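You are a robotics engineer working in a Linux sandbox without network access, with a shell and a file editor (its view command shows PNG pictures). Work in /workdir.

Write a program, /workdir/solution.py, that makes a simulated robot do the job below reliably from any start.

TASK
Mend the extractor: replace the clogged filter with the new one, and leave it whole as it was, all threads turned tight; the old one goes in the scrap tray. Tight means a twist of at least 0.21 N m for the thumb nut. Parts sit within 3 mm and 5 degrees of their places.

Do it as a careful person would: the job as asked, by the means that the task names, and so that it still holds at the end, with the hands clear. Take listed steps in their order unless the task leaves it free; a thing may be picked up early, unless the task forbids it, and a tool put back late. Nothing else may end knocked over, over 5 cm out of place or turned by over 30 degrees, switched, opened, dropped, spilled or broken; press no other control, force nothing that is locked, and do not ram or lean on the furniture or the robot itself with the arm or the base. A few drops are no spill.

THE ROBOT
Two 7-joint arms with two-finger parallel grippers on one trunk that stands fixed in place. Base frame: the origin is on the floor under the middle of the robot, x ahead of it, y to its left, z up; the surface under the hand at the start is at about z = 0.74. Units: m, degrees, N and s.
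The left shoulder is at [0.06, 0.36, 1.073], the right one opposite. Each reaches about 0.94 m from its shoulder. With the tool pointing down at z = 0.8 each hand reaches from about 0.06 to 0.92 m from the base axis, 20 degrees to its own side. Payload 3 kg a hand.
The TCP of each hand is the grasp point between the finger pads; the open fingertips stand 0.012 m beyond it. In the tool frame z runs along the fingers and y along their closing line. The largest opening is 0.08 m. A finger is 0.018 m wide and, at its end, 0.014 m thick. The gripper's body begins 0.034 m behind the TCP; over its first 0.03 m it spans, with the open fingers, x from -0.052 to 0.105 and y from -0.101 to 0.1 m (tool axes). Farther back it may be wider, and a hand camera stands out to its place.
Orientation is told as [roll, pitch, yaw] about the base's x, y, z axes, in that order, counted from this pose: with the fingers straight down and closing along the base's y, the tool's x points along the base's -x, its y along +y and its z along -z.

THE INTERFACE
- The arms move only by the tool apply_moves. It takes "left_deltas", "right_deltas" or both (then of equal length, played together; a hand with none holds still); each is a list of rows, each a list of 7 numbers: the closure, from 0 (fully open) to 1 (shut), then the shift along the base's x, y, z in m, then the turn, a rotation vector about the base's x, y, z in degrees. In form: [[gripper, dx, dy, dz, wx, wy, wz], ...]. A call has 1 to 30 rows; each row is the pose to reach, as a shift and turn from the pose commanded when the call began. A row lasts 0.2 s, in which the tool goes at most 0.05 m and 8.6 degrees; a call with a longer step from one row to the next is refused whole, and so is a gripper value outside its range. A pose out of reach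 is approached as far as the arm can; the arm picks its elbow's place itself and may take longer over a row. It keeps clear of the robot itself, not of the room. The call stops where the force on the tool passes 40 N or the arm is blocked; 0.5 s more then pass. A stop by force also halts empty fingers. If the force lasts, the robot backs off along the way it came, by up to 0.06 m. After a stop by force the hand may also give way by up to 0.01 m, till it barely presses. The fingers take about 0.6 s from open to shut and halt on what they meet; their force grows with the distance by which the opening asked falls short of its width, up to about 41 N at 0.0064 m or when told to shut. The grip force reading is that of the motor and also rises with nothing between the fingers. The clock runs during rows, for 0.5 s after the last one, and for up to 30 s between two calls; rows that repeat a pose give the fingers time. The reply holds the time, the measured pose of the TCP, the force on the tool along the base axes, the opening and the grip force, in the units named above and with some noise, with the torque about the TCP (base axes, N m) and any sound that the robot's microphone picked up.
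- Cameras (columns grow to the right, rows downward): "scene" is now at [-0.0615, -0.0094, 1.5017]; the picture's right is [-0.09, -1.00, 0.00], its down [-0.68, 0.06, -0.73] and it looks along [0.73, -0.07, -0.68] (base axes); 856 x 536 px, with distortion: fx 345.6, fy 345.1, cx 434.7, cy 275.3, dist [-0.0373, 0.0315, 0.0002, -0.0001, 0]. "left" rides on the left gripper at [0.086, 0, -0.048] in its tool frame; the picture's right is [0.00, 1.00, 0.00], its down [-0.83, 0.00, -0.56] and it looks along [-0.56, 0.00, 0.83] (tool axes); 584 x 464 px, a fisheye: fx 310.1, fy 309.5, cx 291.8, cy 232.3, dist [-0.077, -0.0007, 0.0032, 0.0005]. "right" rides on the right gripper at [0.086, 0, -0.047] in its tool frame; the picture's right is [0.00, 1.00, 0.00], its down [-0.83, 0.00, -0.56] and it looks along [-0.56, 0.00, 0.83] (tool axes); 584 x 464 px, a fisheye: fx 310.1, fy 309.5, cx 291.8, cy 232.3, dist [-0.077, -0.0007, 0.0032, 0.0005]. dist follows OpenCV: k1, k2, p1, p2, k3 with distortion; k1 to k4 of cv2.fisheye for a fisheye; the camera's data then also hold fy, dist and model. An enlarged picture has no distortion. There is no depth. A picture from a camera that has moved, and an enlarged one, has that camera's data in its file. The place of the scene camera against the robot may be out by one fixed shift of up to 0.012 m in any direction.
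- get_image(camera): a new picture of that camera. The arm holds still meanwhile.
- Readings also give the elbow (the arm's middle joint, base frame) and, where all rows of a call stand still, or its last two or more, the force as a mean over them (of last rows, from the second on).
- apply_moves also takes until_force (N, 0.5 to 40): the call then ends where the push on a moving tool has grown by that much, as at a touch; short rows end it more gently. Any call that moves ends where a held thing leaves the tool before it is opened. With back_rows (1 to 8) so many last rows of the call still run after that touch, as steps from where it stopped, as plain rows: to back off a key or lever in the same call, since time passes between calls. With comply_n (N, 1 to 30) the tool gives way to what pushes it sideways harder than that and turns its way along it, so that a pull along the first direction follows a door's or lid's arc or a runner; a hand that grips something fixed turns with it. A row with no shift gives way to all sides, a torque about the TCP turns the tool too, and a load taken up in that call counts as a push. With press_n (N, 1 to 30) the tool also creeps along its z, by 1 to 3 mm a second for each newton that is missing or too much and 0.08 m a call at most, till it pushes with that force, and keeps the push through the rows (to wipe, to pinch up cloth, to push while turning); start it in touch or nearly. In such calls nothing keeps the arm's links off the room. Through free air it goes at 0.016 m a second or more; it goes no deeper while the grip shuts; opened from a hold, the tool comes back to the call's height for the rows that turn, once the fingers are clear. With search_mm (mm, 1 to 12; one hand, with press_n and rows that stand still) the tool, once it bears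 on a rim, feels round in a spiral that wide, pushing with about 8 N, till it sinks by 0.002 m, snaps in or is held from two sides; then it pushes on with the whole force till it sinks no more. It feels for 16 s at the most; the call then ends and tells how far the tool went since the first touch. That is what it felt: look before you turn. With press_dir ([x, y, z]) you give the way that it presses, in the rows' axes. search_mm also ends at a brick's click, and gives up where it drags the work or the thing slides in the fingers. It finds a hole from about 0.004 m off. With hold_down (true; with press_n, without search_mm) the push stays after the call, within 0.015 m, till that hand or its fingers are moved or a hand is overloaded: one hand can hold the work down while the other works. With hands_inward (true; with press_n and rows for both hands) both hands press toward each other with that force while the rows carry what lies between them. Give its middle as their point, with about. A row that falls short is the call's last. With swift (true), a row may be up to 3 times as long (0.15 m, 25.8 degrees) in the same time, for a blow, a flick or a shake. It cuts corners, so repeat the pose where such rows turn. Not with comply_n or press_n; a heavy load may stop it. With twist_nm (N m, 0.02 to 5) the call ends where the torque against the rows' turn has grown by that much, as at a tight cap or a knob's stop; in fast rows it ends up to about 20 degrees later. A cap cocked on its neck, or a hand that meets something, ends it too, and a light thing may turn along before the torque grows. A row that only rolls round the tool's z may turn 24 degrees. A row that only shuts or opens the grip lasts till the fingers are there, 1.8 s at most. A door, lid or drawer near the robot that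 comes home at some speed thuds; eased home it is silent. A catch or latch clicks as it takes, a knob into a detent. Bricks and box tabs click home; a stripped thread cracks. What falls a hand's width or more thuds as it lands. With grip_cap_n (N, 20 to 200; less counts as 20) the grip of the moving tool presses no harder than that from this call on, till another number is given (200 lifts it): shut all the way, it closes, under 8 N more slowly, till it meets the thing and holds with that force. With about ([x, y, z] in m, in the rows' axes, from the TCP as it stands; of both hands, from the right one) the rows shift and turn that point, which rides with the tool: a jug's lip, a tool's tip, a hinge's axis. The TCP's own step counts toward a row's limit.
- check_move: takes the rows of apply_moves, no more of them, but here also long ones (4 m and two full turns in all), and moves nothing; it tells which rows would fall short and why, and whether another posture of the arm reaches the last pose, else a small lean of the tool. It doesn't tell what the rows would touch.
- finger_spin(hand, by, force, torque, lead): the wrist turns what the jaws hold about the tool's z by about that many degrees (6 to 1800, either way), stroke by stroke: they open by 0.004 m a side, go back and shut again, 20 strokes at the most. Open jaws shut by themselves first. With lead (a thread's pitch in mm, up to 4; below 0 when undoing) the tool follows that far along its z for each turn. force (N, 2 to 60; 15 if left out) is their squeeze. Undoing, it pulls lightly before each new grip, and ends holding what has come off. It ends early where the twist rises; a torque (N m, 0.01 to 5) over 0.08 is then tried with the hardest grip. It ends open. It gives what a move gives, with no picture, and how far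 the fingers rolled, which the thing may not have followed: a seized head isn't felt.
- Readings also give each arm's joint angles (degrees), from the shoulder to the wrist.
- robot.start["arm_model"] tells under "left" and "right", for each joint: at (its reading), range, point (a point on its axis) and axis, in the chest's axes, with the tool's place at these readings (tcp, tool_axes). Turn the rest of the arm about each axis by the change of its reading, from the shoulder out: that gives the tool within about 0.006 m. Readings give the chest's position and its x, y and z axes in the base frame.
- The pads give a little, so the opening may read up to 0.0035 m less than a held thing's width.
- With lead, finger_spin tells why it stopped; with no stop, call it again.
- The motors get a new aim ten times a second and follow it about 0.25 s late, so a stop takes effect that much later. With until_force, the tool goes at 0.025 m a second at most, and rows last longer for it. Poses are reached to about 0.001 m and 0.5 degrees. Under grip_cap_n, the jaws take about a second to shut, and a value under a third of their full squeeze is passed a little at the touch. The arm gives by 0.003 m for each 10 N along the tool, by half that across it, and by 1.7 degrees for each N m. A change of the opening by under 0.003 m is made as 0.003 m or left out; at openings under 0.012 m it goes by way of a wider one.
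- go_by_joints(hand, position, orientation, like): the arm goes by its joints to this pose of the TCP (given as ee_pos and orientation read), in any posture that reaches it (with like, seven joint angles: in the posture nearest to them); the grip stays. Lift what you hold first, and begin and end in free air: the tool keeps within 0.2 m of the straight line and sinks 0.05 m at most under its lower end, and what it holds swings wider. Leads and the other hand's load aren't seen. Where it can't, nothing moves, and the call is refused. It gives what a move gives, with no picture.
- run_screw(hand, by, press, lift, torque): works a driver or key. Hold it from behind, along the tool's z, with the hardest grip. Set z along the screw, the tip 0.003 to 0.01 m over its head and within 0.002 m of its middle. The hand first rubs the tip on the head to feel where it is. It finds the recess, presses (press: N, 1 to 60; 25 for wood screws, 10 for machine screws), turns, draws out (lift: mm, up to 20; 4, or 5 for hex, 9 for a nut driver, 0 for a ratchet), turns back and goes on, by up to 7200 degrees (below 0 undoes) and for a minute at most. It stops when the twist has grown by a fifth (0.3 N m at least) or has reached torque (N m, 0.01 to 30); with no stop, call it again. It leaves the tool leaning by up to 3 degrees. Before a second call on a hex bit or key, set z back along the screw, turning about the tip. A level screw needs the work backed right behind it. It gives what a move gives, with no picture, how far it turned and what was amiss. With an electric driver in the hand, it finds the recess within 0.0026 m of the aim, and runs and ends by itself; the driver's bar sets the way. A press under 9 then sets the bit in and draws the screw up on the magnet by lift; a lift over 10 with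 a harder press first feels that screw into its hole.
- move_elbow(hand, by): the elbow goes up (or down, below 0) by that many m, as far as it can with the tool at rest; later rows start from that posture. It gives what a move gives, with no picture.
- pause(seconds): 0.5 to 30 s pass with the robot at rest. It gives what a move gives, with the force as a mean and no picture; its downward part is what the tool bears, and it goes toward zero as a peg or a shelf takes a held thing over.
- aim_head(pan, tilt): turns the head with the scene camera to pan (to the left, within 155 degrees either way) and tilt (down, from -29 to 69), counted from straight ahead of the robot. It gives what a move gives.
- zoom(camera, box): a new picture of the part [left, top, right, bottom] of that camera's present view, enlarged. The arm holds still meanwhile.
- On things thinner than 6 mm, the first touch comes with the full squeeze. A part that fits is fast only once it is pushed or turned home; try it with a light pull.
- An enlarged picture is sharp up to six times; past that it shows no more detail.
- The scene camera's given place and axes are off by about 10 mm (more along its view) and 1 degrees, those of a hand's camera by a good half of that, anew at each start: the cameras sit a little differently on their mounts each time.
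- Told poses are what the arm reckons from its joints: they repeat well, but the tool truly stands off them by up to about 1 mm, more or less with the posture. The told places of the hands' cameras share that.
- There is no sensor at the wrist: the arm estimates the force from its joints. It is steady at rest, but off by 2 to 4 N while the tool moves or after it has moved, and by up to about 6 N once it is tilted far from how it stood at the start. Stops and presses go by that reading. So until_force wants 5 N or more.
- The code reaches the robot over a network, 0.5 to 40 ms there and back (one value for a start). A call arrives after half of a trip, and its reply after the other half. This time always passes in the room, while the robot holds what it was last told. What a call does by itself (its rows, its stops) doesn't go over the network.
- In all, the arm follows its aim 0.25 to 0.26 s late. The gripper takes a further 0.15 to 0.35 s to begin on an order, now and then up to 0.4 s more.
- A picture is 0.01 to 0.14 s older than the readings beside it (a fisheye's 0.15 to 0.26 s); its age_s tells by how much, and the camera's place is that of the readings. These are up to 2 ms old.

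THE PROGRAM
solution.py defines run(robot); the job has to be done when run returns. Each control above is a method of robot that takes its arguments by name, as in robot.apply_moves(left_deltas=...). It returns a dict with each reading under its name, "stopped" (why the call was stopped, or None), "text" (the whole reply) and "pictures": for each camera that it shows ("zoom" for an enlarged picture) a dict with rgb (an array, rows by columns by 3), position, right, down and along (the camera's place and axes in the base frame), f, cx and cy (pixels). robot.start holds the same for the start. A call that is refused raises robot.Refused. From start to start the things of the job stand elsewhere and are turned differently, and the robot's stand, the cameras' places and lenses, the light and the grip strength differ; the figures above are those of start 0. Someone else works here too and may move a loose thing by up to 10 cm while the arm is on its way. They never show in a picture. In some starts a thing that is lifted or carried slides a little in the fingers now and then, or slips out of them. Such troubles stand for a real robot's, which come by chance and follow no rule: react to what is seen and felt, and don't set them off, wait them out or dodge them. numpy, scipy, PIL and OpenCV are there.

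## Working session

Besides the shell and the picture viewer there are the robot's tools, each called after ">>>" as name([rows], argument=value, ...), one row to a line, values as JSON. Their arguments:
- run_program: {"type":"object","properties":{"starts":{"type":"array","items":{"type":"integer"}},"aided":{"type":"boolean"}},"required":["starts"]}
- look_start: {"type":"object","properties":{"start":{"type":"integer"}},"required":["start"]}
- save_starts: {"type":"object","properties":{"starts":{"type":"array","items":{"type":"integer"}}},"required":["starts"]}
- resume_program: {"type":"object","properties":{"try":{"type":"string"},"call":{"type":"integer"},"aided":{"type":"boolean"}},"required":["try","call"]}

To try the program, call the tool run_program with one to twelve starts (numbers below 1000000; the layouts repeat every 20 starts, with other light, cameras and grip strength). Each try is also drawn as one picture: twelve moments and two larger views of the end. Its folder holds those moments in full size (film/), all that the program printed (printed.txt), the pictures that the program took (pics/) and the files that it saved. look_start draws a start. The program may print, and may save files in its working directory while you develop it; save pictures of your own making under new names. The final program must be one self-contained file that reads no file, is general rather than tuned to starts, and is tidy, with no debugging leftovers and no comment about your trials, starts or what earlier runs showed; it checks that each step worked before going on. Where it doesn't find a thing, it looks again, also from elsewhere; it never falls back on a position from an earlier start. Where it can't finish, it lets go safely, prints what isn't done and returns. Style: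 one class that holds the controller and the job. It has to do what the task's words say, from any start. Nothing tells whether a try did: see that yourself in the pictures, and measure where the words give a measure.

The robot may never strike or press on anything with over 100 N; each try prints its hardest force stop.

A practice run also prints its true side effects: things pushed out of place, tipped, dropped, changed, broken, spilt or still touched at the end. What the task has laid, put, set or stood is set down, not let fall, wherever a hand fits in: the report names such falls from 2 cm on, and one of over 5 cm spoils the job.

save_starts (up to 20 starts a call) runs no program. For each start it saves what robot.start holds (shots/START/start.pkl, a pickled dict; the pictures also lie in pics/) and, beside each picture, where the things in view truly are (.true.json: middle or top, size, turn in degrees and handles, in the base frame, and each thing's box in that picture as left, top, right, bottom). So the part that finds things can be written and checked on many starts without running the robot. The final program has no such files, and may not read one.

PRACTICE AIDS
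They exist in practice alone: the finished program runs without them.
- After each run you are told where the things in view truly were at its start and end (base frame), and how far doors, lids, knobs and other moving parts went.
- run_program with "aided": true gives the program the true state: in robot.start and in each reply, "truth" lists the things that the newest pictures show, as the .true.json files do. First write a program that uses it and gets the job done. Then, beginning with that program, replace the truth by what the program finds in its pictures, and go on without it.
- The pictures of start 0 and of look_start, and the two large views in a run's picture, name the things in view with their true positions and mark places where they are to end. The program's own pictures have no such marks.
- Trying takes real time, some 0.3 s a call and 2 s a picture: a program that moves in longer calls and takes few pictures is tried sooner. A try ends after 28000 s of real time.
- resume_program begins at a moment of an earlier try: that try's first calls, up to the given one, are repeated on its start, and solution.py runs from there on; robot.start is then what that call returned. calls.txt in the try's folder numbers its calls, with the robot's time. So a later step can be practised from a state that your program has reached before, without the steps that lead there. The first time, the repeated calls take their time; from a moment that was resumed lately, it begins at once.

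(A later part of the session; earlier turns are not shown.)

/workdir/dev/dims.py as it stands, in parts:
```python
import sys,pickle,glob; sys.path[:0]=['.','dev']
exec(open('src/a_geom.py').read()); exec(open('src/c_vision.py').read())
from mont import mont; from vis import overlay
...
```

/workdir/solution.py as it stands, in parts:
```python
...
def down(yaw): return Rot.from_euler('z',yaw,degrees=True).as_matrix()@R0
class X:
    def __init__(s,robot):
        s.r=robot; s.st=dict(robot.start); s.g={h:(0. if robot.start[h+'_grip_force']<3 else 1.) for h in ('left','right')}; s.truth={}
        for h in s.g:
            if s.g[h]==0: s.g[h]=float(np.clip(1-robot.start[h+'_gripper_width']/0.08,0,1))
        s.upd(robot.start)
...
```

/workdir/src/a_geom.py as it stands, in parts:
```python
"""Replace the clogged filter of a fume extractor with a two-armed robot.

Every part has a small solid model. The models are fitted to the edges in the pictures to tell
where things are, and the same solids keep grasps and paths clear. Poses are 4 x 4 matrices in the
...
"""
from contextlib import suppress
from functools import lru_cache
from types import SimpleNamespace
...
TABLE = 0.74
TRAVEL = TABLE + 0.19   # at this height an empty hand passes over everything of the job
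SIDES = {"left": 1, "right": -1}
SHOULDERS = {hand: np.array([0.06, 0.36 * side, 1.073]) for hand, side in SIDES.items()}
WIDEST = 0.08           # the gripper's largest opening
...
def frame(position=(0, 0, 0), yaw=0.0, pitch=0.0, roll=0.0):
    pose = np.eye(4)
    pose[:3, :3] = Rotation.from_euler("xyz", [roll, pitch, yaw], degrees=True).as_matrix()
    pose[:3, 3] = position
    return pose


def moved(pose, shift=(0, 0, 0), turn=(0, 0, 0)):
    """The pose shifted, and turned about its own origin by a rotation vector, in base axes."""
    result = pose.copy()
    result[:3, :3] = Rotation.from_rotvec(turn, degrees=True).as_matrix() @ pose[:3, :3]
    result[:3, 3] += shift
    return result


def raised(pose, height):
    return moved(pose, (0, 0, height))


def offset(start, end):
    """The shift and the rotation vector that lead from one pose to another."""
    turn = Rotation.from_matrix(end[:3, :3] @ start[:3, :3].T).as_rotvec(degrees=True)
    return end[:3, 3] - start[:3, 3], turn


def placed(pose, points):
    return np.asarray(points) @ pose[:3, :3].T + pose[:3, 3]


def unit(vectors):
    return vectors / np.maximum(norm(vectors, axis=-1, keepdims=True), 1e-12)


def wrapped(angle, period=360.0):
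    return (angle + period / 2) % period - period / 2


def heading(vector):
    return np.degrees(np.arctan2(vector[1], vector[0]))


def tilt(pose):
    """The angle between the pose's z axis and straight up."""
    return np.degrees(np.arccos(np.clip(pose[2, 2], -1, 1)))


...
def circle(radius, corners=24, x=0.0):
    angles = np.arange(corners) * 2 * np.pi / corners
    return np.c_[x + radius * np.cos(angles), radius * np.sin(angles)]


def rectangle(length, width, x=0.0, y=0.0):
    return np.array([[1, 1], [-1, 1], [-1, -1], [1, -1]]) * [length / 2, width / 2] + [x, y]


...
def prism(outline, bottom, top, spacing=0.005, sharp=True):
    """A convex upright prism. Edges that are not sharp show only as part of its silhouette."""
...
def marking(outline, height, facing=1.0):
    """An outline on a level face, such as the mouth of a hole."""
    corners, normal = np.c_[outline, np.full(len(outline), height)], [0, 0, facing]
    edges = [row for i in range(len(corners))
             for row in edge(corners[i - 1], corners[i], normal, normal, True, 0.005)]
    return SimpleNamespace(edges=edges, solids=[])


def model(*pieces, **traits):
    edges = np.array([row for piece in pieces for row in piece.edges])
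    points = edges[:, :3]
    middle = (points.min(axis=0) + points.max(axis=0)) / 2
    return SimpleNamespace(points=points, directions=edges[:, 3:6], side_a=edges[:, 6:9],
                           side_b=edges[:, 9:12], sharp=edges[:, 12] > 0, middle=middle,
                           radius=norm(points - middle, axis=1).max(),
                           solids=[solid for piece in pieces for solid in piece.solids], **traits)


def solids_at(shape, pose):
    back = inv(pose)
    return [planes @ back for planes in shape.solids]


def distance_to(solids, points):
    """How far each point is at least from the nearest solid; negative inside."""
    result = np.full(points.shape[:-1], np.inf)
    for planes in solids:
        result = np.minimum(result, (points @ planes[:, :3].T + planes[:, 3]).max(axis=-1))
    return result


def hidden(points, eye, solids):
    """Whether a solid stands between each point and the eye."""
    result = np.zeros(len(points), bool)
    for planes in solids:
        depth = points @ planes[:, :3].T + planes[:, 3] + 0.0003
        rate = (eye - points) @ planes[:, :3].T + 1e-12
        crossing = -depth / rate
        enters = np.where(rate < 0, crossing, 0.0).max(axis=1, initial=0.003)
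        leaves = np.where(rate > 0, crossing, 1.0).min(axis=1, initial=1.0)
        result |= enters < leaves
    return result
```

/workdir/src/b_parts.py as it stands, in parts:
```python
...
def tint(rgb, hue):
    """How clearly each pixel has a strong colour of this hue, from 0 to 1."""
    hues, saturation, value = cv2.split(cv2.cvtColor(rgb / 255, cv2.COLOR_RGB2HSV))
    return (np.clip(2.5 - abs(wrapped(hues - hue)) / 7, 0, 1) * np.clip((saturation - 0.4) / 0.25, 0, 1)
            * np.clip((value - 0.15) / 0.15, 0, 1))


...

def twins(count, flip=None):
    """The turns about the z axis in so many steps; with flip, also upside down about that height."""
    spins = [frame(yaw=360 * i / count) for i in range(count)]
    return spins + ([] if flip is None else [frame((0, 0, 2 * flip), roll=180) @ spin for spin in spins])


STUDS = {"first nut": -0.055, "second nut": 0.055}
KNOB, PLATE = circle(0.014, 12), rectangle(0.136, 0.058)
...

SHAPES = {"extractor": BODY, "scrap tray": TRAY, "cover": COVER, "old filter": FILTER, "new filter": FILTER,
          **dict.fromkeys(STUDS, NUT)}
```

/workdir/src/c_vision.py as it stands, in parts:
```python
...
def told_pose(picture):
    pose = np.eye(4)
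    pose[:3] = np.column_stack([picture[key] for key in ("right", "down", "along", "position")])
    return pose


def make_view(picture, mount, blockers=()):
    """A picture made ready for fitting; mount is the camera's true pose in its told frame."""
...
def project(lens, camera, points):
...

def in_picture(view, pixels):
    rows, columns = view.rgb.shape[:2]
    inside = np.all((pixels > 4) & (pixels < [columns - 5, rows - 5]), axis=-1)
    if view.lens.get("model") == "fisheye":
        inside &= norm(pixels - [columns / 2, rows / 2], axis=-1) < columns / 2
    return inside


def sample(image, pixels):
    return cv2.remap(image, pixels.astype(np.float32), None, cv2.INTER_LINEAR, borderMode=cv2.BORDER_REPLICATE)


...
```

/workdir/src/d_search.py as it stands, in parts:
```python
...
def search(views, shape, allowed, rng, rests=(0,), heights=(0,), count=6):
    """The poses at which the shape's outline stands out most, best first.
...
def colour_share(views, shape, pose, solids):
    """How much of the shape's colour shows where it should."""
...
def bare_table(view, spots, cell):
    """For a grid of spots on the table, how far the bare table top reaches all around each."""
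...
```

View /workdir/pics/m1.png

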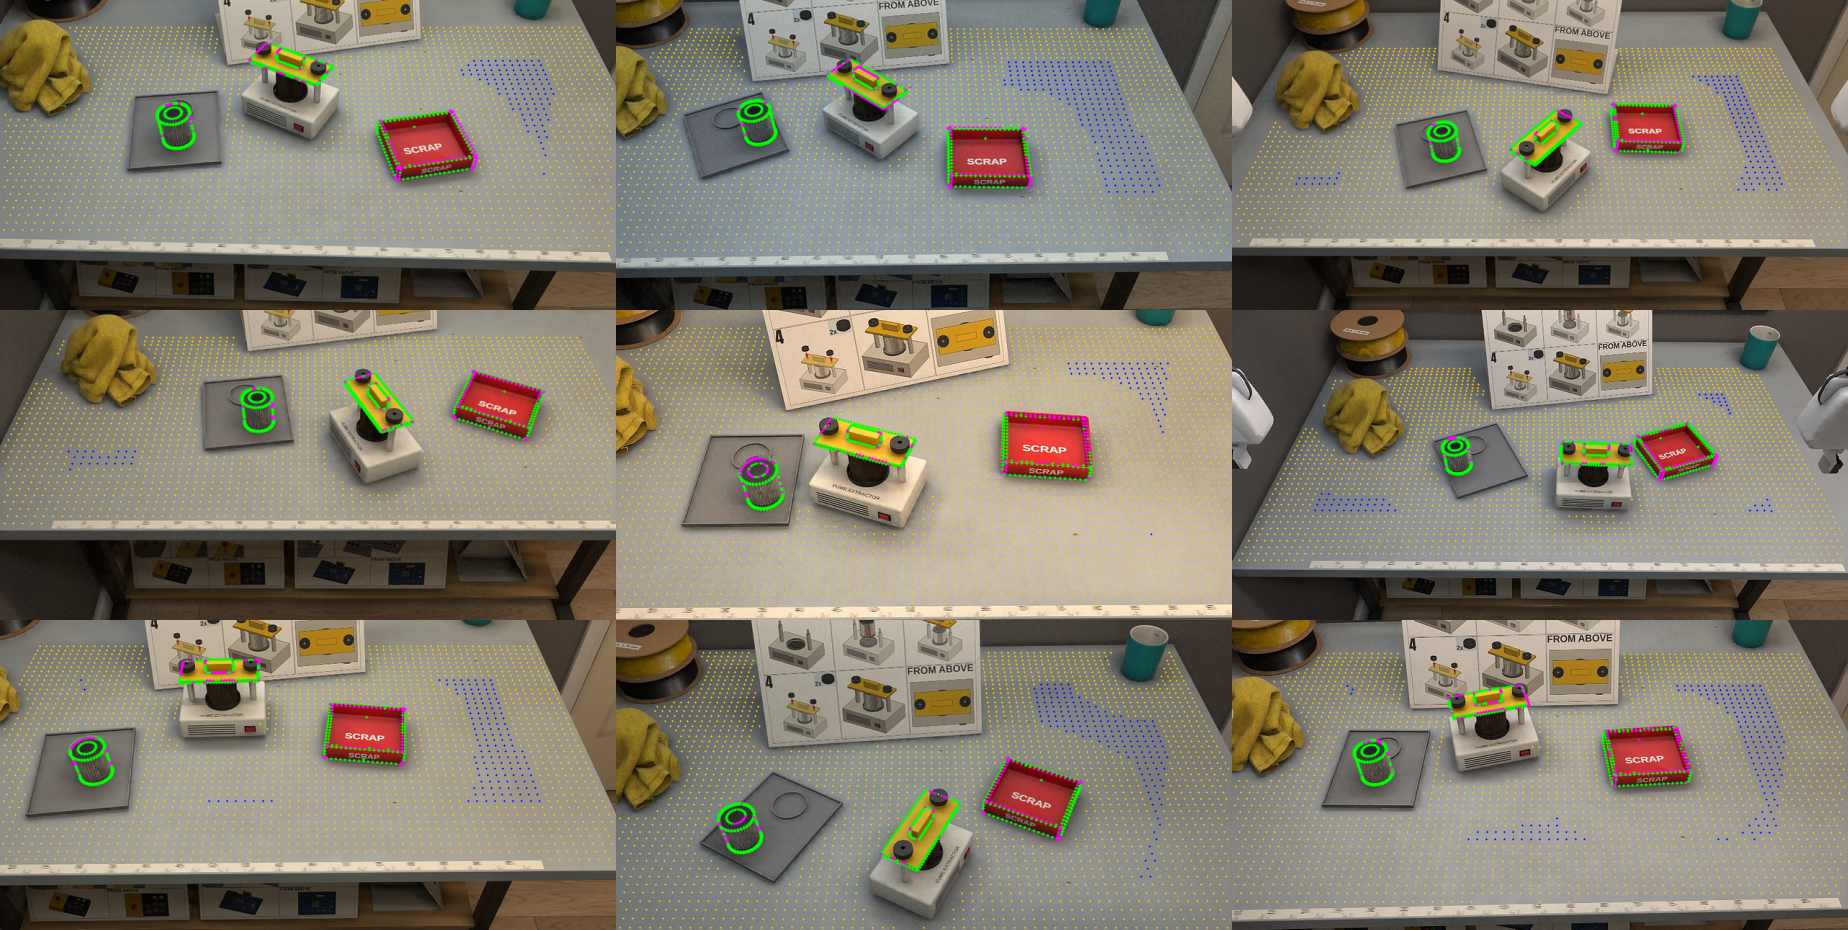

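```bash
cd /workdir && python3 - <<'EOF'
s=open('src/a_geom.py').read()
a=s.index('def model('); b=s.index('def solids_at')
s=s[:a]+'''def model(*pieces, **traits):
    edges = np.array([row for piece in pieces for row in piece.edges])
    points = edges[:, :3]
    middle = (points.min(axis=0) + points.max(axis=0)) / 2
    return SimpleNamespace(points=points, directions=edges[:, 3:6], side_a=edges[:, 6:9], side_b=edges[:, 9:12],
                           sharp=edges[:, 12] > 0, middle=middle, size=np.ptp(points, axis=0),
                           radius=norm(points - middle, axis=1).max(),
                           solids=[solid for piece in pieces for solid in piece.solids], **traits)


'''+s[b:]
s=s.replace('''def hidden(''','''def clearance(shape, pose, obstacles):
    """The gap, up to 0.02 m, between a shape and the table or the obstacles: pairs of shape and pose."""
    gap = min(0.02, placed(pose, shape.points)[:, 2].min() - TABLE)
    for other, place in obstacles:
        between = inv(place) @ pose
        for body, points in ((other, placed(between, shape.points)), (shape, placed(inv(between), other.points))):
            near = np.all(abs(points - body.middle) < body.size / 2 + 0.02, axis=1)
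            if near.any():
                gap = min(gap, distance_to(body.solids, points[near]).min())
    return gap


def hidden(''')
s=s.replace('''def offset(''','''def at_height(pose, z):
    return raised(pose, z - pose[2, 3])


def offset(''')
open('src/a_geom.py','w').write(s)

s=open('src/c_vision.py').read()
a=s.index('def in_picture'); b=s.index('def sample')
s=s[:a]+'''def in_picture(view, pixels):
    rows, columns = view.rgb.shape[:2]
    return np.all((pixels > 4) & (pixels < [columns - 5, rows - 5]), axis=-1)


'''+s[b:]
open('src/c_vision.py','w').write(s)

s=open('src/b_parts.py').read()
a=s.index('def twins')
s=s[:a]+'''def turns(count, flip=None):
    """The turns about the z axis in so many steps; with flip, also upside down about that height."""
    spins = [frame(yaw=360 * i / count) for i in range(count)]
    return spins + ([] if flip is None else [frame((0, 0, 2 * flip), roll=180) @ spin for spin in spins])


STUDS = {"first nut": -0.055, "second nut": 0.055}
KNOB, PLATE = circle(0.014, 12), rectangle(0.136, 0.058)

# The coarse search goes by hull and colour, and cannot tell the lookalikes of a pose apart. The twins of a
# pose are the same to every eye. The fingers close on the grip along its y axis, to that width.
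NUT = model(prism(KNOB, 0.005, 0.015, 0.0025), prism(circle(0.006, 16), 0, 0.005, 0.0025),
            marking(circle(0.0032, 12), 0.015), marking(circle(0.0032, 12), 0, -1),
            hull=model(prism(KNOB, 0.005, 0.015)), colour=darkness, lookalikes=turns(1, 0.01), twins=turns(12),
            grip=frame((0, 0, 0.01), 15), width=0.0265)
COVER = model(prism(PLATE, 0, 0.005), prism(rectangle(0.047, 0.0135), 0.005, 0.023, 0.003, sharp=False),
              hull=model(prism(PLATE, 0, 0.005, 0.014)), colour=lambda rgb: tint(rgb, 45),
              lookalikes=turns(1, 0.0025), twins=turns(2), grip=frame((0, 0, 0.0145)), width=0.013)
FILTER = model(prism(circle(0.028, 36), 0, 0.002), prism(circle(0.028, 36), 0.058, 0.06),
               prism(circle(0.0269, 36), 0.002, 0.058, 0.003, sharp=False),
               marking(circle(0.0146), 0.06), marking(circle(0.0146), 0, -1),
               hull=model(prism(circle(0.028, 16), 0, 0.06, 0.013)), colour=darkness, lookalikes=turns(1),
               twins=turns(24, 0.03), grip=frame((0, 0, 0.043)), width=0.055)
BODY = model(prism(rectangle(0.151, 0.106), 0.001, 0.047, 0.015, sharp=False),
             prism(circle(0.0317, 36), 0.048, 0.0535),
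             *[prism(circle(0.006, 16, x), 0.048, 0.108, 0.004) for x in STUDS.values()],
             *[prism(circle(0.003, 16, x), 0.108, 0.1225, 0.001, sharp=False) for x in STUDS.values()],
             hull=model(prism(circle(0.0317, 16), 0.048, 0.0535, 0.01)), colour=darkness,
             lookalikes=turns(24)[:12], twins=turns(2))
TRAY = model(*[prism(rectangle(0.139, 0.0045, y=y), 0.001, 0.0295, 0.008) for y in (-0.0572, 0.0572)],
             *[prism(rectangle(0.0045, 0.119, x=x), 0.001, 0.0295, 0.008) for x in (-0.0672, 0.0672)],
             hull=model(prism(rectangle(0.139, 0.119), 0, 0.03, 0.02)), colour=lambda rgb: tint(rgb, 0),
             lookalikes=turns(4)[:2], twins=turns(2))
SHAPES = {"extractor": BODY, "scrap tray": TRAY, "cover": COVER, "old filter": FILTER, "new filter": FILTER,
          **dict.fromkeys(STUDS, NUT)}

# Where the parts sit in the whole extractor.
ASSEMBLY = {"extractor": frame(), "old filter": frame((0, 0, 0.048)), "cover": frame((0, 0, 0.108)),
            **{nut: frame((x, 0, 0.113)) for nut, x in STUDS.items()}}

# Where each part is to be put on its holder, how deep it slides in, and how far off it may be set and may sit.
Seat = namedtuple("Seat", "holder pose depth play tolerance")
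SEATS = {"old filter": Seat("scrap tray", frame((0, 0, 0.004)), 0.002, 0.008, 0.05),
         "new filter": Seat("extractor", ASSEMBLY["old filter"], 0.0055, 0.002, 0.003),
         "cover": Seat("extractor", ASSEMBLY["cover"], 0.016, 0.002, 0.003),
         **{nut: Seat("extractor", raised(ASSEMBLY[nut], 0.006), 0.005, 0.0013, 0.003) for nut in STUDS}}

LEAD = 0.001 / 360      # of the studs, for each degree
THREAD = 6 * 360        # from the first bite of a nut to the cover
TIGHT = 0.35            # the twist that the nuts get, well over the 0.21 N m that they need


'''
open('src/b_parts.py','w').write(s)
s=open('src/a_geom.py').read()
s=s.replace('from contextlib','from collections import namedtuple\nfrom contextlib')
open('src/a_geom.py','w').write(s)
EOF
cat > src/e_arm.py <<'EOF'
# ----------------------------------------------------------------------------------------- the arms

DOWN = np.diag([-1.0, 1.0, -1.0, 1.0])


def tool_pose(position=(0, 0, 0), yaw=0.0, pitch=0.0):
    """The fingers point down; a pitch about their closing line tips the camera's side up."""
    return frame(position, yaw) @ DOWN @ frame(pitch=pitch)


def aloft(tool):
    return at_height(tool, max(tool[2, 3], TRAVEL))


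@lru_cache
def hand_model(opening):
    """The hand in the tool frame; seen is the part of it that shows in its own camera."""
    seen = [prism(rectangle(width, thickness, y=side * (opening / 2 + gap + thickness / 2)), back, front, 0.007)
            for side in (-1, 1) for width, thickness, gap, back, front in
            ((0.018, 0.014, 0, -0.006, 0.012), (0.02, 0.026, 0.004, -0.018, -0.006), (0.022, 0.026, 0.014, -0.034, -0.018))]
    seen.append(prism(rectangle(0.064, 0.206), -0.13, -0.034, 0.015))
    return model(*seen, prism(rectangle(0.146, 0.044, x=0.018), -0.1, -0.0435, 0.015),
                 prism(rectangle(0.03, 0.044, x=0.097), -0.1, -0.06, 0.015),
                 prism(circle(0.09, 8), -0.28, -0.13, 0.05), seen=model(*seen))


def wrist(hand, tool):
    """About where the forearm ends: behind the hand, and off its axis toward the elbow."""
    behind, axis = placed(tool, (0, 0, -0.207)), tool[:3, 2]
    to_elbow = (SHOULDERS[hand] - behind) / 2 + [0, 0, 0.2]
    return behind + 0.088 * unit(to_elbow - to_elbow @ axis * axis)


def easy_yaw(hand, point):
    """The tool's yaw at which the last joint is in the middle of its range."""
    return heading(point - SHOULDERS[hand]) - 45 * SIDES[hand]


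def yaw_of(hand, tool):
    """The tool's yaw, counted the way round that the last joint can take."""
    _, _, z, w = Rotation.from_matrix((tool @ DOWN)[:3, :3]).as_quat()
    easy = easy_yaw(hand, wrist(hand, tool))
    return easy + wrapped(2 * heading((w, z)) - easy)


def stretch(hand, points):
    return norm(points[..., :2] - SHOULDERS[hand][:2], axis=-1)


def glide(hand, start, end, step, turn):
    """Poses from one to another, no more than a step and a turn apart."""
    ends = []
    for tool in (start, end):
        yaw = yaw_of(hand, tool)
        ends.append(np.r_[tool[:3, 3], yaw, offset(tool_pose(yaw=yaw), tool)[1]])
    way = ends[1] - ends[0]
    count = int(max(norm(way[:3]) / step, (abs(way[3]) + norm(way[4:])) / turn)) + 1
    return [moved(tool_pose(state[:3], state[3]), turn=state[4:]) for state in np.linspace(*ends, count + 1)[1:]]


def as_rows(start, poses, openings):
    rows, last = [], np.zeros(3)
    for pose, opening in zip(poses, openings):
        shift, turn = offset(start, pose)
        last = min(turn, turn - 360 * unit(turn), key=lambda way: norm(way - last))
        rows.append(np.r_[1 - opening / WIDEST, shift, last].tolist())
    return rows


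EOF
cat > src/f_job.py <<'EOF'
# ------------------------------------------------------------------------------------------ the job

CELL = 0.005
SPOTS = np.dstack(np.broadcast_arrays(*np.ogrid[0.25:1.1:CELL, -0.65:0.65:CELL], TABLE))
LEVEL = (0.01, 0.01, 0.01, 0.001, 0.001, 8)     # how far a fit may stray, for a thing that stands level
ANYHOW = (0.01, 0.01, 0.01, 12, 12, 12)
ROUGH = (0.008, 0.006, 0.004, 0.003)            # windows for a fit from a poor start


class ExtractorRepair:
    """Controls the robot and does the job. One hand works at a time while the other rests.

    A step that does not work out raises RuntimeError; it is then tried again from a new look.
    """

    def __init__(self, robot):
        self.robot = robot
        self.readings = dict(robot.start)
        self.lenses = robot.start["pictures"]
        self.cameras = {hand: inv(self.measured(hand)) @ told_pose(self.lenses[hand]) for hand in SIDES}
        self.mounts = {camera: np.eye(4) for camera in self.lenses}
        self.rng = np.random.default_rng(0)
        self.hand = "left"
        self.aim = self.tool                        # the pose last commanded
        self.opening = WIDEST
        self.held = None                            # the grasp on the part in the fingers
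        self.room = None                            # how far the bare table reaches around each of the SPOTS
        self.poses = {}                             # where each thing was last seen
        self.lost = set()                           # the things that are no longer there
        self.parked, self.seated = set(), set()
        self.threaded = dict.fromkeys(STUDS, THREAD)    # how far each nut is turned onto its stud
        self.tight = set()

    # ---- the steps of the job

    def run(self):
        for _ in range(3):
            try:
                self.repair()
                break
            except RuntimeError as trouble:
                print(f"Setback: {trouble}.")
                self.let_go()
        with suppress(RuntimeError):
            self.rest()
        undone = [f"the {name} is not in its place" for name in SEATS if name not in self.seated]
        undone += [f"the {nut} is not tightened" for nut in STUDS if nut not in self.tight]
        print("Not done: " + "; ".join(undone) + "." if undone else "The filter is replaced.")

    def repair(self):
        """Do what is still undone."""
        if self.room is None:
            self.survey()
        if "cover" not in self.seated or any(self.is_trapped(nut) for nut in STUDS):
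            self.open_up()
        self.bring("old filter", to_seat=True)
        for nut in STUDS:
            if nut not in self.seated:
                self.bring(nut)
        for name in ("new filter", "cover"):
            self.bring(name, to_seat=True)
        for nut in STUDS:
            self.bring(nut, to_seat=True)
        for nut in reversed(STUDS):
            if nut not in self.tight:
                self.retry(self.screw_on, nut)

    def open_up(self):
        for nut in STUDS:
            if self.threaded[nut] is not None:
                self.retry(self.unscrew, nut)
            try:
                self.bring(nut)
            except RuntimeError:
                if not self.is_trapped(nut):
                    raise
        self.bring("cover")

    def is_trapped(self, nut):
        """Whether a loose nut may lie under the cover."""
        return self.threaded[nut] is None and nut not in self.parked and (
            nut in self.lost or self.poses[nut][2, 3] < self.poses["cover"][2, 3] - 0.01)

    def retry(self, step, *arguments, tries=3):
        for attempt in range(1, tries + 1):
            try:
                return step(*arguments)
            except RuntimeError as trouble:
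                self.let_go()
                if attempt == tries:
                    raise
                print(f"Trying again: {trouble}.")

    def let_go(self):
        """Set down whatever is held, and take the hand clear."""
        with suppress(RuntimeError):
            if self.held:
                self.put(*self.choose([self.held], to_seat=False)[1:])
        with suppress(RuntimeError):
            if self.held:
                self.move(at_height(self.aim, TABLE + 0.015), step=0.01, until_force=7)
        self.held = None
        with suppress(RuntimeError):
            self.set_fingers(self.reading("gripper_width") + 0.01)
            self.move(aloft(self.aim))

    # ---- moving the hand

    def reading(self, name):
        return self.readings[f"{self.hand}_{name}"]

    def measured(self, hand):
        return frame(self.readings[f"{hand}_ee_pos"], *self.readings[f"{hand}_orientation"][::-1]) @ DOWN

    @property
    def tool(self):
        return self.measured(self.hand)

    def call(self, control, **arguments):
        """Use a control of the robot, keep its readings, and notice if the held part has slipped out."""
        try:
            reply = control(**arguments)
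        except self.robot.Refused as refusal:
            raise RuntimeError(f"a call was refused ({refusal})") from refusal
        self.readings.update(reply)
        if reply["stopped"]:
            self.aim = self.tool
        return reply

    def check_grip(self, stopped=None):
        if self.held and (self.reading("gripper_width") < 0.003 or "left the tool" in (stopped or "")):
            name = self.held.name
            self.poses[name], self.held = self.tool @ self.held.pose, None
            self.lost.add(name)
            raise RuntimeError(f"the {name} slipped out of the fingers")

    def play(self, poses, openings=None, **options):
        """Run the hand through the poses, a row for each. Returns why it stopped, if it did."""
        openings = openings or [self.opening] * len(poses)
        for first in range(0, len(poses), 30):
            batch = slice(first, first + 30)
            rows = as_rows(self.aim, poses[batch], openings[batch])
            self.aim, self.opening = poses[batch][-1], openings[batch][-1]
            stopped = self.call(self.robot.apply_moves, **{f"{self.hand}_deltas": rows}, **options)["stopped"]
            self.check_grip(stopped)
            shift, turn = offset(self.aim, self.tool)
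            if stopped or norm(shift) > 0.012 or norm(turn) > 5:
                self.aim = self.tool
                return stopped or "the hand fell short"
        return None

    def move(self, *goals, step=0.04, turn=8.0, **options):
        legs = zip((self.aim, *goals), goals)
        stopped = self.play([pose for leg in legs for pose in glide(self.hand, *leg, step, turn)], **options)
        if stopped:
            raise RuntimeError(stopped)

    def set_fingers(self, opening):
        self.play([self.aim], [min(opening, WIDEST)])

    def settle(self):
        for _ in range(6):
            before = self.tool
            self.check_grip(self.call(self.robot.pause, seconds=0.5)["stopped"])
            shift, turn = offset(before, self.tool)
            if norm(shift) < 0.00025 and norm(turn) < 0.2:
                break
        self.aim = self.tool

    def move_exactly(self, goal):
        for _ in range(4):
            self.move(goal, step=0.008)
            self.settle()
            shift, turn = offset(self.tool, goal)
            if norm(shift[:2]) < 0.0003 and abs(shift[2]) < 0.0006 and norm(turn) < 0.35:
                break

    def travel(self, goal, opening=WIDEST):
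        """Take the empty hand up, over everything and down to the goal."""
        if self.aim[2, 3] < TRAVEL - 0.005:
            self.move(aloft(self.aim))
        self.opening = opening
        self.move(aloft(goal), aloft(goal), goal)

    def rest(self):
        self.travel(tool_pose((0.3, 0.38 * SIDES[self.hand], 1.12)))

    def use(self, hand):
        if hand != self.hand:
            self.rest()
            self.hand = hand
            self.aim = self.tool

    def use_hand_for(self, point, goal=None):
        """Take the hand that reaches a point, and best a goal too."""
        def strain(hand):
            there, onward = stretch(hand, point), stretch(hand, point if goal is None else goal)
            return 10 * max(there - 0.785, 0) + max(there, onward, 0.72) - 0.02 * (hand == self.hand)
        self.use(min(SIDES, key=strain))

    # ---- looking

    def obstacles(self, but):
        return [(SHAPES[name], pose) for name, pose in self.poses.items()
                if name != but and name not in self.lost and not (self.held and name == self.held.name)]

    def solids(self, but):
        return [solid for shape, pose in self.obstacles(but) for solid in solids_at(shape, pose)]

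    def zoom(self, camera, middle, half, blockers=()):
        middle = np.clip(middle, half, np.array(self.lenses[camera]["rgb"].shape[1::-1]) - half)
        box = np.rint(np.r_[middle - half, middle + half]).astype(int).tolist()
        picture = self.call(self.robot.zoom, camera=camera, box=box)["pictures"]["zoom"]
        return make_view(picture, self.mounts[camera], blockers)

    def look(self, point, radius):
        """The hand's view of what lies within a radius of a point."""
        lens, camera = self.lenses[self.hand], self.tool @ self.cameras[self.hand] @ self.mounts[self.hand]
        blockers = solids_at(hand_model(round(self.reading("gripper_width"), 3)).seen, self.tool)
        half = np.clip(lens["f"] * radius / norm(point - camera[:3, 3]), 40, 180)
        return self.zoom(self.hand, project(lens, camera, point), half, blockers)

    def look_from(self, point, radius, yaw, height=TRAVEL):
        """Look at a point from above, as near as the arm reaches; yaw counts from the arm's own direction."""
        shoulder = SHOULDERS[self.hand]
        place = shoulder[:2] + unit((point - shoulder)[:2]) * np.clip(stretch(self.hand, point) - 0.01, 0.33, 0.75)
        self.travel(tool_pose((*place, height), heading(point - shoulder) + yaw * SIDES[self.hand]))
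        self.settle()
        return self.look(point, radius)

    def look_around(self, point, radius, yaws, height=TRAVEL):
        now = (yaw_of(self.hand, self.aim) - heading(point - SHOULDERS[self.hand])) * SIDES[self.hand]
        return [self.look_from(point, radius, yaw, height) for yaw in sorted(yaws, reverse=bool(now > np.mean(yaws)))]

    def overviews(self):
        """Views of the table from the head with the arms out of the way: ahead, then to each side."""
        for pan in (0, 25, -25):
            self.rest()
            self.call(self.robot.aim_head, pan=pan, tilt=46)
            self.call(self.robot.pause, seconds=1)
            yield self.zoom("scene", (self.lenses["scene"]["cx"], self.lenses["scene"]["cy"]), 225)

    def fits(self, name, views, starts, freedom, **options):
        """The fits of a thing from these starts that could be it, best first."""
        shape, solids = SHAPES[name], self.solids(name)
        fits = [fit_edges(views, shape, start, freedom, solids, **options) for start in starts]
        fits = [fit for fit in fits if fit.support > 0.45 and fit.edges > 20
                and distance_to(solids, placed(fit.pose, [shape.hull.middle]))[0] > -0.001 - (shape is BODY)
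                and (shape is BODY or colour_share(views, shape, fit.pose, solids) > 0.5)]
        return sorted(fits, key=lambda fit: -fit.support)

    def candidates(self, name, views, **options):
        solids = [] if name == "extractor" else self.solids(name)

        def allowed(points):
            seen = np.any([~hidden(points, view.pose[:3, 3], solids + view.blockers) for view in views], axis=0)
            on_table = np.all((points[:, :2] > SPOTS[0, 0, :2]) & (points[:, :2] < SPOTS[-1, -1, :2]), axis=1)
            return seen & on_table & (points[:, 2] > TABLE) & (distance_to(solids, points) > -0.001)
        return search(views, SHAPES[name], allowed, self.rng, **options)

    def spot(self, name, view, height=0.0):
        """Where a thing that stands upright at about this height is in one view, if it is there."""
        fits = self.fits(name, [view], self.candidates(name, [view], heights=(height,)), LEVEL, windows=ROUGH)
        return fits[0].pose if fits else None

    def recognise(self, name, views, guess=None):
        """The pose of a thing in two views, however it lies, if it is there."""
        shape, loose = SHAPES[name], name in SEATS

        def best(starts):
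            starts = [start @ alike for start in starts for alike in shape.lookalikes]
            return self.fits(name, views, starts, ANYHOW if loose else LEVEL)[:1]
        fits = best([] if guess is None else [guess])
        if not fits or fits[0].support < (0.7 if loose else 0.55):
            anyhow = dict(rests=(0, 0, 30, 60, 90, 90, 120, 150, 180), heights=np.arange(-0.04, 0.13, 0.004).clip(0))
            fits += best(self.candidates(name, views, **(anyhow if loose else {})))
        if not fits:
            return None
        pose = max(fits, key=lambda fit: fit.support).pose
        askew = np.degrees(np.cross(pose[:3, 2], [0, 0, np.sign(pose[2, 2])]))
        pose, freedom = (moved(pose, turn=askew), LEVEL) if norm(askew) < 3 else (pose, ANYHOW)
        return fit_edges(views, shape, pose, freedom, self.solids(name), (0.0015, 0.001, 0.001)).pose

    def guesses(self, name):
        """Places to look for a thing: where it was, around there from all sides, and what the head sees."""
        shape, last = SHAPES[name], self.poses[name]
        if name not in self.lost:
            yield last, (-45, 45)
        point = np.r_[last[:2, 3], TABLE + 0.03]
        for yaws in ((-45, 45), (-160, -80), (20, 100)):
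            self.use_hand_for(point)
            views = self.look_around(point, 0.2, yaws, TRAVEL + 0.08)
            pose = self.recognise(name, views)
            if pose is not None:
                yield pose, yaws
        for view in self.overviews():
            rests = (0, 90, 180) if name in SEATS else (0,)
            for pose in self.candidates(name, [view], rests=rests, count=4)[::2]:
                yield pose, (-45, 45)

    def locate(self, name):
        """Measure a thing from two sides with the hand's camera."""
        shape, last = SHAPES[name], self.poses[name]
        for guess, yaws in self.guesses(name):
            middle = placed(guess, shape.middle)
            if stretch(self.hand, middle) > 0.8:
                self.use_hand_for(middle)
            pose = self.recognise(name, self.look_around(middle, 0.7 * shape.radius + 0.03, yaws), guess)
            if pose is not None:
                self.lost.discard(name)
                self.poses[name] = min((pose @ twin for twin in shape.twins), key=lambda p: norm(offset(last, p)[1]))
                for part in self.seated:
                    if SEATS[part].holder == name:
                        self.poses[part] = self.poses[name] @ inv(last) @ self.poses[part]
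                return
        self.lost.add(name)
        raise RuntimeError(f"the {name} is not to be found")

    def confirm(self, name, tolerance):
        """Make sure by one more look that nobody has moved a thing since it was measured."""
        shape, pose = SHAPES[name], self.poses[name]
        self.settle()
        view = self.look(placed(pose, shape.middle), 0.7 * shape.radius + 0.03)
        if self.held:
            view.blockers += solids_at(SHAPES[self.held.name], self.tool @ self.held.pose)
        fit = fit_edges([view], shape, pose, (0.003, 0.003, 0.0005, 0.5, 0.5, 2), self.solids(name), (0.003, 0.002, 0.001))
        if fit.edges > 20 and (fit.support < 0.3 or norm(offset(pose, fit.pose)[0]) > tolerance):
            raise RuntimeError(f"the {name} has moved")

    def survey(self):
        """Find the things of the job and the bare table, and learn how the cameras truly sit."""
        self.use("right")
        for view in self.overviews():
            self.poses = {}
            cover = self.spot("cover", view, ASSEMBLY["cover"][2, 3])
            if cover is None:
                continue
            self.assemble(cover)
            others = {name: self.spot(name, view) for name in ("scrap tray", "new filter")}
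            if all(pose is not None for pose in others.values()):
                break
        else:
            raise RuntimeError("the extractor, the new filter and the scrap tray are not all in sight")
        for hand in sorted(SIDES, key=lambda hand: -stretch(hand, self.poses["first nut"][:3, 3])):
            self.use(hand)
            self.calibrate()
        eye, true = view.pose[:3, 3], self.poses["cover"][:3, 3]
        turn = np.degrees(np.cross(unit(cover[:3, 3] - eye), unit(true - eye)))
        view.pose = moved(view.pose, turn=turn)
        self.mounts["scene"] = inv(view.told) @ view.pose
        for name, rough in others.items():
            pose = self.spot(name, view)
            self.poses[name] = rough if pose is None else pose
        self.room = bare_table(view, SPOTS, CELL)

    def assemble(self, cover):
        self.poses.update({name: cover @ inv(ASSEMBLY["cover"]) @ pose for name, pose in ASSEMBLY.items()})

    def calibrate(self):
        """Fit the mount of the hand's camera, so that the cover shows at one place from all sides."""
        height = ASSEMBLY["cover"][2, 3]
        cover = self.spot("cover", self.look_from(self.poses["cover"][:3, 3], 0.14, 20, TRAVEL + 0.06), height)
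        if cover is None:
            raise RuntimeError("the hand does not see the cover")
        views = []
        for yaw, lift in ((20, 0.06), (65, 0), (-5, 0), (-45, 0.06), (-85, 0)):
            views.append(self.look_from(cover[:3, 3], 0.09, yaw, TRAVEL + lift))
            for windows in (ROUGH, (0.003, 0.002, 0.0015, 0.001, 0.001)):
                self.assemble(cover)
                fit = fit_edges(views, COVER, at_height(cover, TABLE + height), (0.02, 0.02, 0.0002, 0.001, 0.001, 5),
                                self.solids("cover"), windows, self.mounts[self.hand])
                cover, self.mounts[self.hand] = fit.pose, fit.mount
        if fit.support < 0.6:
            self.mounts[self.hand] = np.eye(4)
            raise RuntimeError("the views of the cover do not agree")
        self.assemble(cover)

    # ---- planning a grasp and where it leads

    def effort(self, name, tool):
        """How awkward a pose is for the open hand at a part; infinite where it doesn't fit or reach."""
        joint, hand = wrist(self.hand, tool), hand_model(SHAPES[name].width + 0.013)
        reach = norm(joint - SHOULDERS[self.hand])
        roll = abs(yaw_of(self.hand, tool) - easy_yaw(self.hand, joint))
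        if tilt(tool @ DOWN) > 62 or reach > 0.715 or roll > 150:
            return np.inf
        obstacles, gaps = self.obstacles(name), []
        for height in (0, 0.01, 0.03, 0.06):
            gaps.append(clearance(hand, raised(tool, height), obstacles))
            if gaps[-1] < 0.001:
                return np.inf
        if distance_to(self.solids(name), joint) < 0.07:
            return np.inf
        points = placed(tool, hand.points)
        cells = np.clip((points[:, :2] - SPOTS[0, 0, :2]) // CELL, 0, np.array(self.room.shape) - 1).astype(int)
        over_clutter = np.mean((self.room[tuple(cells.T)] == 0) & (points[:, 2] < TABLE + 0.12))
        return (tilt(tool @ DOWN) / 40 + (roll / 150) ** 2 + max(reach - 0.69, 0) / 0.03
                + max(0.01 - min(gaps[1:]), 0) / 0.005 + 2 * over_clutter)

    def grasps(self, name):
        """The ways to take a part, easiest first. quarters tells by how many quarter turns each leaves it lying."""
        shape, pose = SHAPES[name], self.poses[name]
        hand, floor = hand_model(shape.width + 0.013), placed(pose, shape.points)[:, 2].min()
        grasps = []
        for twin, pitch in product(shape.twins, range(-165, 181, 15)):
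            quarters = int(np.ceil((pitch - 60) / 90) if pitch > 0 else np.floor((pitch + 30) / 90))
            tool = pose @ twin @ shape.grip @ tool_pose(pitch=pitch) @ frame((0, 0, -0.005))
            if tilt(tool @ DOWN) > 62 or (shape is COVER and quarters % 2):
                continue
            lowest = max(floor + 0.0015 - placed(tool, hand.points)[:, 2].min(), 0)
            grasps += [SimpleNamespace(name=name, tool=raised(tool, lift), twin=twin, pitch=pitch, quarters=quarters,
                                       cost=4 * abs(quarters) + abs(pitch - 90 * quarters) / 60 + 100 * lift)
                       for lift in np.arange(lowest, 0.0105, 0.003)]
        found = []
        for grasp in sorted(grasps, key=lambda grasp: grasp.cost):
            if found and grasp.cost > min(other.cost for other in found) + 0.2:
                break
            if not any(other.twin is grasp.twin and other.pitch == grasp.pitch for other in found):
                grasp.cost += self.effort(name, grasp.tool)
                grasp.pose = inv(grasp.tool) @ pose
                if grasp.cost < np.inf and clearance(hand, grasp.tool, [(shape, pose)]) > 0.001:
                    found.append(grasp)
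        return sorted(found, key=lambda grasp: grasp.cost)[:5]

    def seat_of(self, name):
        return self.poses[SEATS[name].holder] @ SEATS[name].pose

    def free_spots(self, name):
        """Bare places of the table for a part: near it, away from the edge, and in reach of the hand to seat it."""
        here, seat = self.poses[name][:3, 3], self.seat_of(name)[:3, 3]
        room = np.minimum(self.room, distance_to(self.solids(name), SPOTS + [0, 0, 0.005])) - SHAPES[name].radius
        cost = norm((SPOTS - here)[..., :2], axis=2) + 3 * (0.075 - room).clip(0) + 30 * (0.015 - room).clip(0)
        cost += 1.5 * (SPOTS[self.room > 0, 0].min() + 0.2 - SPOTS[..., 0]).clip(0)
        seating = self.hand if stretch(self.hand, seat) < 0.76 else min(SIDES, key=lambda hand: stretch(hand, seat))
        for hand in (self.hand, seating):
            cost += 5 * (abs(stretch(hand, SPOTS) - 0.54) - 0.14).clip(0)
        for _ in range(3):
            spot = SPOTS.reshape(-1, 3)[cost.argmin()]
            yield spot, cost.min()
            cost[norm(SPOTS - spot, axis=2) < 0.08] = np.inf

    def destinations(self, grasp, spots):
        """Poses of the hand that put the grasped part on its seat, or else as upright as it gets on these spots."""
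        shape = SHAPES[grasp.name]
        if not spots and abs(grasp.pitch) <= (0 if shape is NUT else 30):
            for twin in [grasp.twin] if shape is COVER else shape.twins:
                yield self.seat_of(grasp.name) @ twin @ inv(grasp.pose @ grasp.twin), 0
        for (spot, cost), yaw in product(spots, range(0, 360, 30)):
            tool = tool_pose(spot, yaw, min(grasp.pitch - 90 * grasp.quarters, 52))
            lowest = min(placed(tool @ grasp.pose, shape.points)[:, 2].min(),
                         placed(tool, hand_model(shape.width + 0.013).points)[:, 2].min() - 0.002)
            yield raised(tool, TABLE - lowest), 5 * cost

    def in_reach(self, *tools):
        goals = [pose for tool in tools for pose in (aloft(tool), tool, aloft(tool))]
        poses = [pose for leg in zip((self.aim, *goals), goals) for pose in glide(self.hand, *leg, 1.0, 60)]
        rows = as_rows(self.aim, poses, [self.opening] * len(poses))
        return "fall short" not in self.call(self.robot.check_move, **{f"{self.hand}_deltas": rows})["text"]

    def choose(self, grasps, to_seat):
        """The easiest grasp with its destination, and whether that is the part's seat."""
        for direct in (True, False) if to_seat else (False,):
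            spots = [] if direct or not grasps else list(self.free_spots(grasps[0].name))
            plans = [(grasp.cost + cost + abs(yaw_of(self.hand, tool) - yaw_of(self.hand, grasp.tool)) / 120, grasp, tool)
                     for grasp in grasps for tool, cost in self.destinations(grasp, spots)]
            plans.sort(key=lambda plan: plan[0])
            for first in range(0, len(plans), 40):
                rated = [(cost + self.effort(grasp.name, tool), grasp, tool) for cost, grasp, tool in plans[first:first + 40]]
                for cost, grasp, tool in sorted(rated, key=lambda plan: plan[0])[:8]:
                    if cost < np.inf and self.in_reach(*([] if self.held else [grasp.tool]), tool):
                        return grasp, tool @ grasp.pose, direct
        raise RuntimeError("the hand cannot get at the part")

    # ---- moving a part

    def is_seated(self, name):
        shape, seat = SHAPES[name], SEATS[name]
        local = inv(self.seat_of(name)) @ self.poses[name]
        off = placed(local, shape.middle) - shape.middle
        askew = min(norm(offset(np.eye(4), local @ twin)[1]) if shape is COVER else tilt(local @ twin) for twin in shape.twins)
        return norm(off[:2]) < seat.tolerance and abs(off[2]) < 0.0025 and askew < 3

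    def is_parked(self, name):
        return tilt(self.poses[name]) < 3 and self.poses[name][2, 3] < TABLE + 0.003

    def bring(self, name, to_seat=False):
        """Move a part to its seat, or else to a free spot of the table, and see that it is there."""
        done = self.seated if to_seat else self.parked
        if name not in done:
            self.seated.discard(name)
            self.parked.discard(name)
            self.retry(self.shift, name, to_seat, tries=6)
            done.add(name)

    def shift(self, name, to_seat):
        """A part that lies on its side or back, or too far for one arm, goes by way of the table."""
        arrived = False
        for _ in range(6):
            self.use_hand_for(self.poses[name][:3, 3], self.seat_of(name)[:3, 3] if to_seat else None)
            self.locate(name)
            if to_seat and not (arrived and self.is_seated(name)):
                self.locate_holder(name)
            if arrived and (self.is_seated(name) if to_seat else self.is_parked(name)):
                return
            grasp, goal, direct = self.choose(self.grasps(name), to_seat)
            self.pick(grasp)
            self.put(goal, direct)
            arrived = direct or not to_seat
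        raise RuntimeError(f"the {name} does not stay as it is put")

    def locate_holder(self, name):
        if stretch(self.hand, self.seat_of(name)[:3, 3]) < 0.81:
            hand = self.hand
            self.locate(SEATS[name].holder)
            self.use(hand)

    def grip(self, name, tool):
        """Come down on a part from above and shut the fingers on it."""
        width = SHAPES[name].width
        self.travel(raised(tool, 0.045), width + 0.013)
        self.confirm(name, 0.002)
        self.move(tool, step=0.01, until_force=12)
        self.move_exactly(tool)
        self.set_fingers(0)
        if abs(self.reading("gripper_width") - width) > 0.004:
            raise RuntimeError(f"the fingers missed the {name}")

    def pick(self, grasp):
        self.grip(grasp.name, grasp.tool)
        self.held = grasp
        grasp.seen = self.look_at_held(grasp.pose).pose

    def look_at_held(self, start):
        """A fit of the held part in the tool frame; the fingers leave it free only in their own plane."""
        shape = SHAPES[self.held.name]
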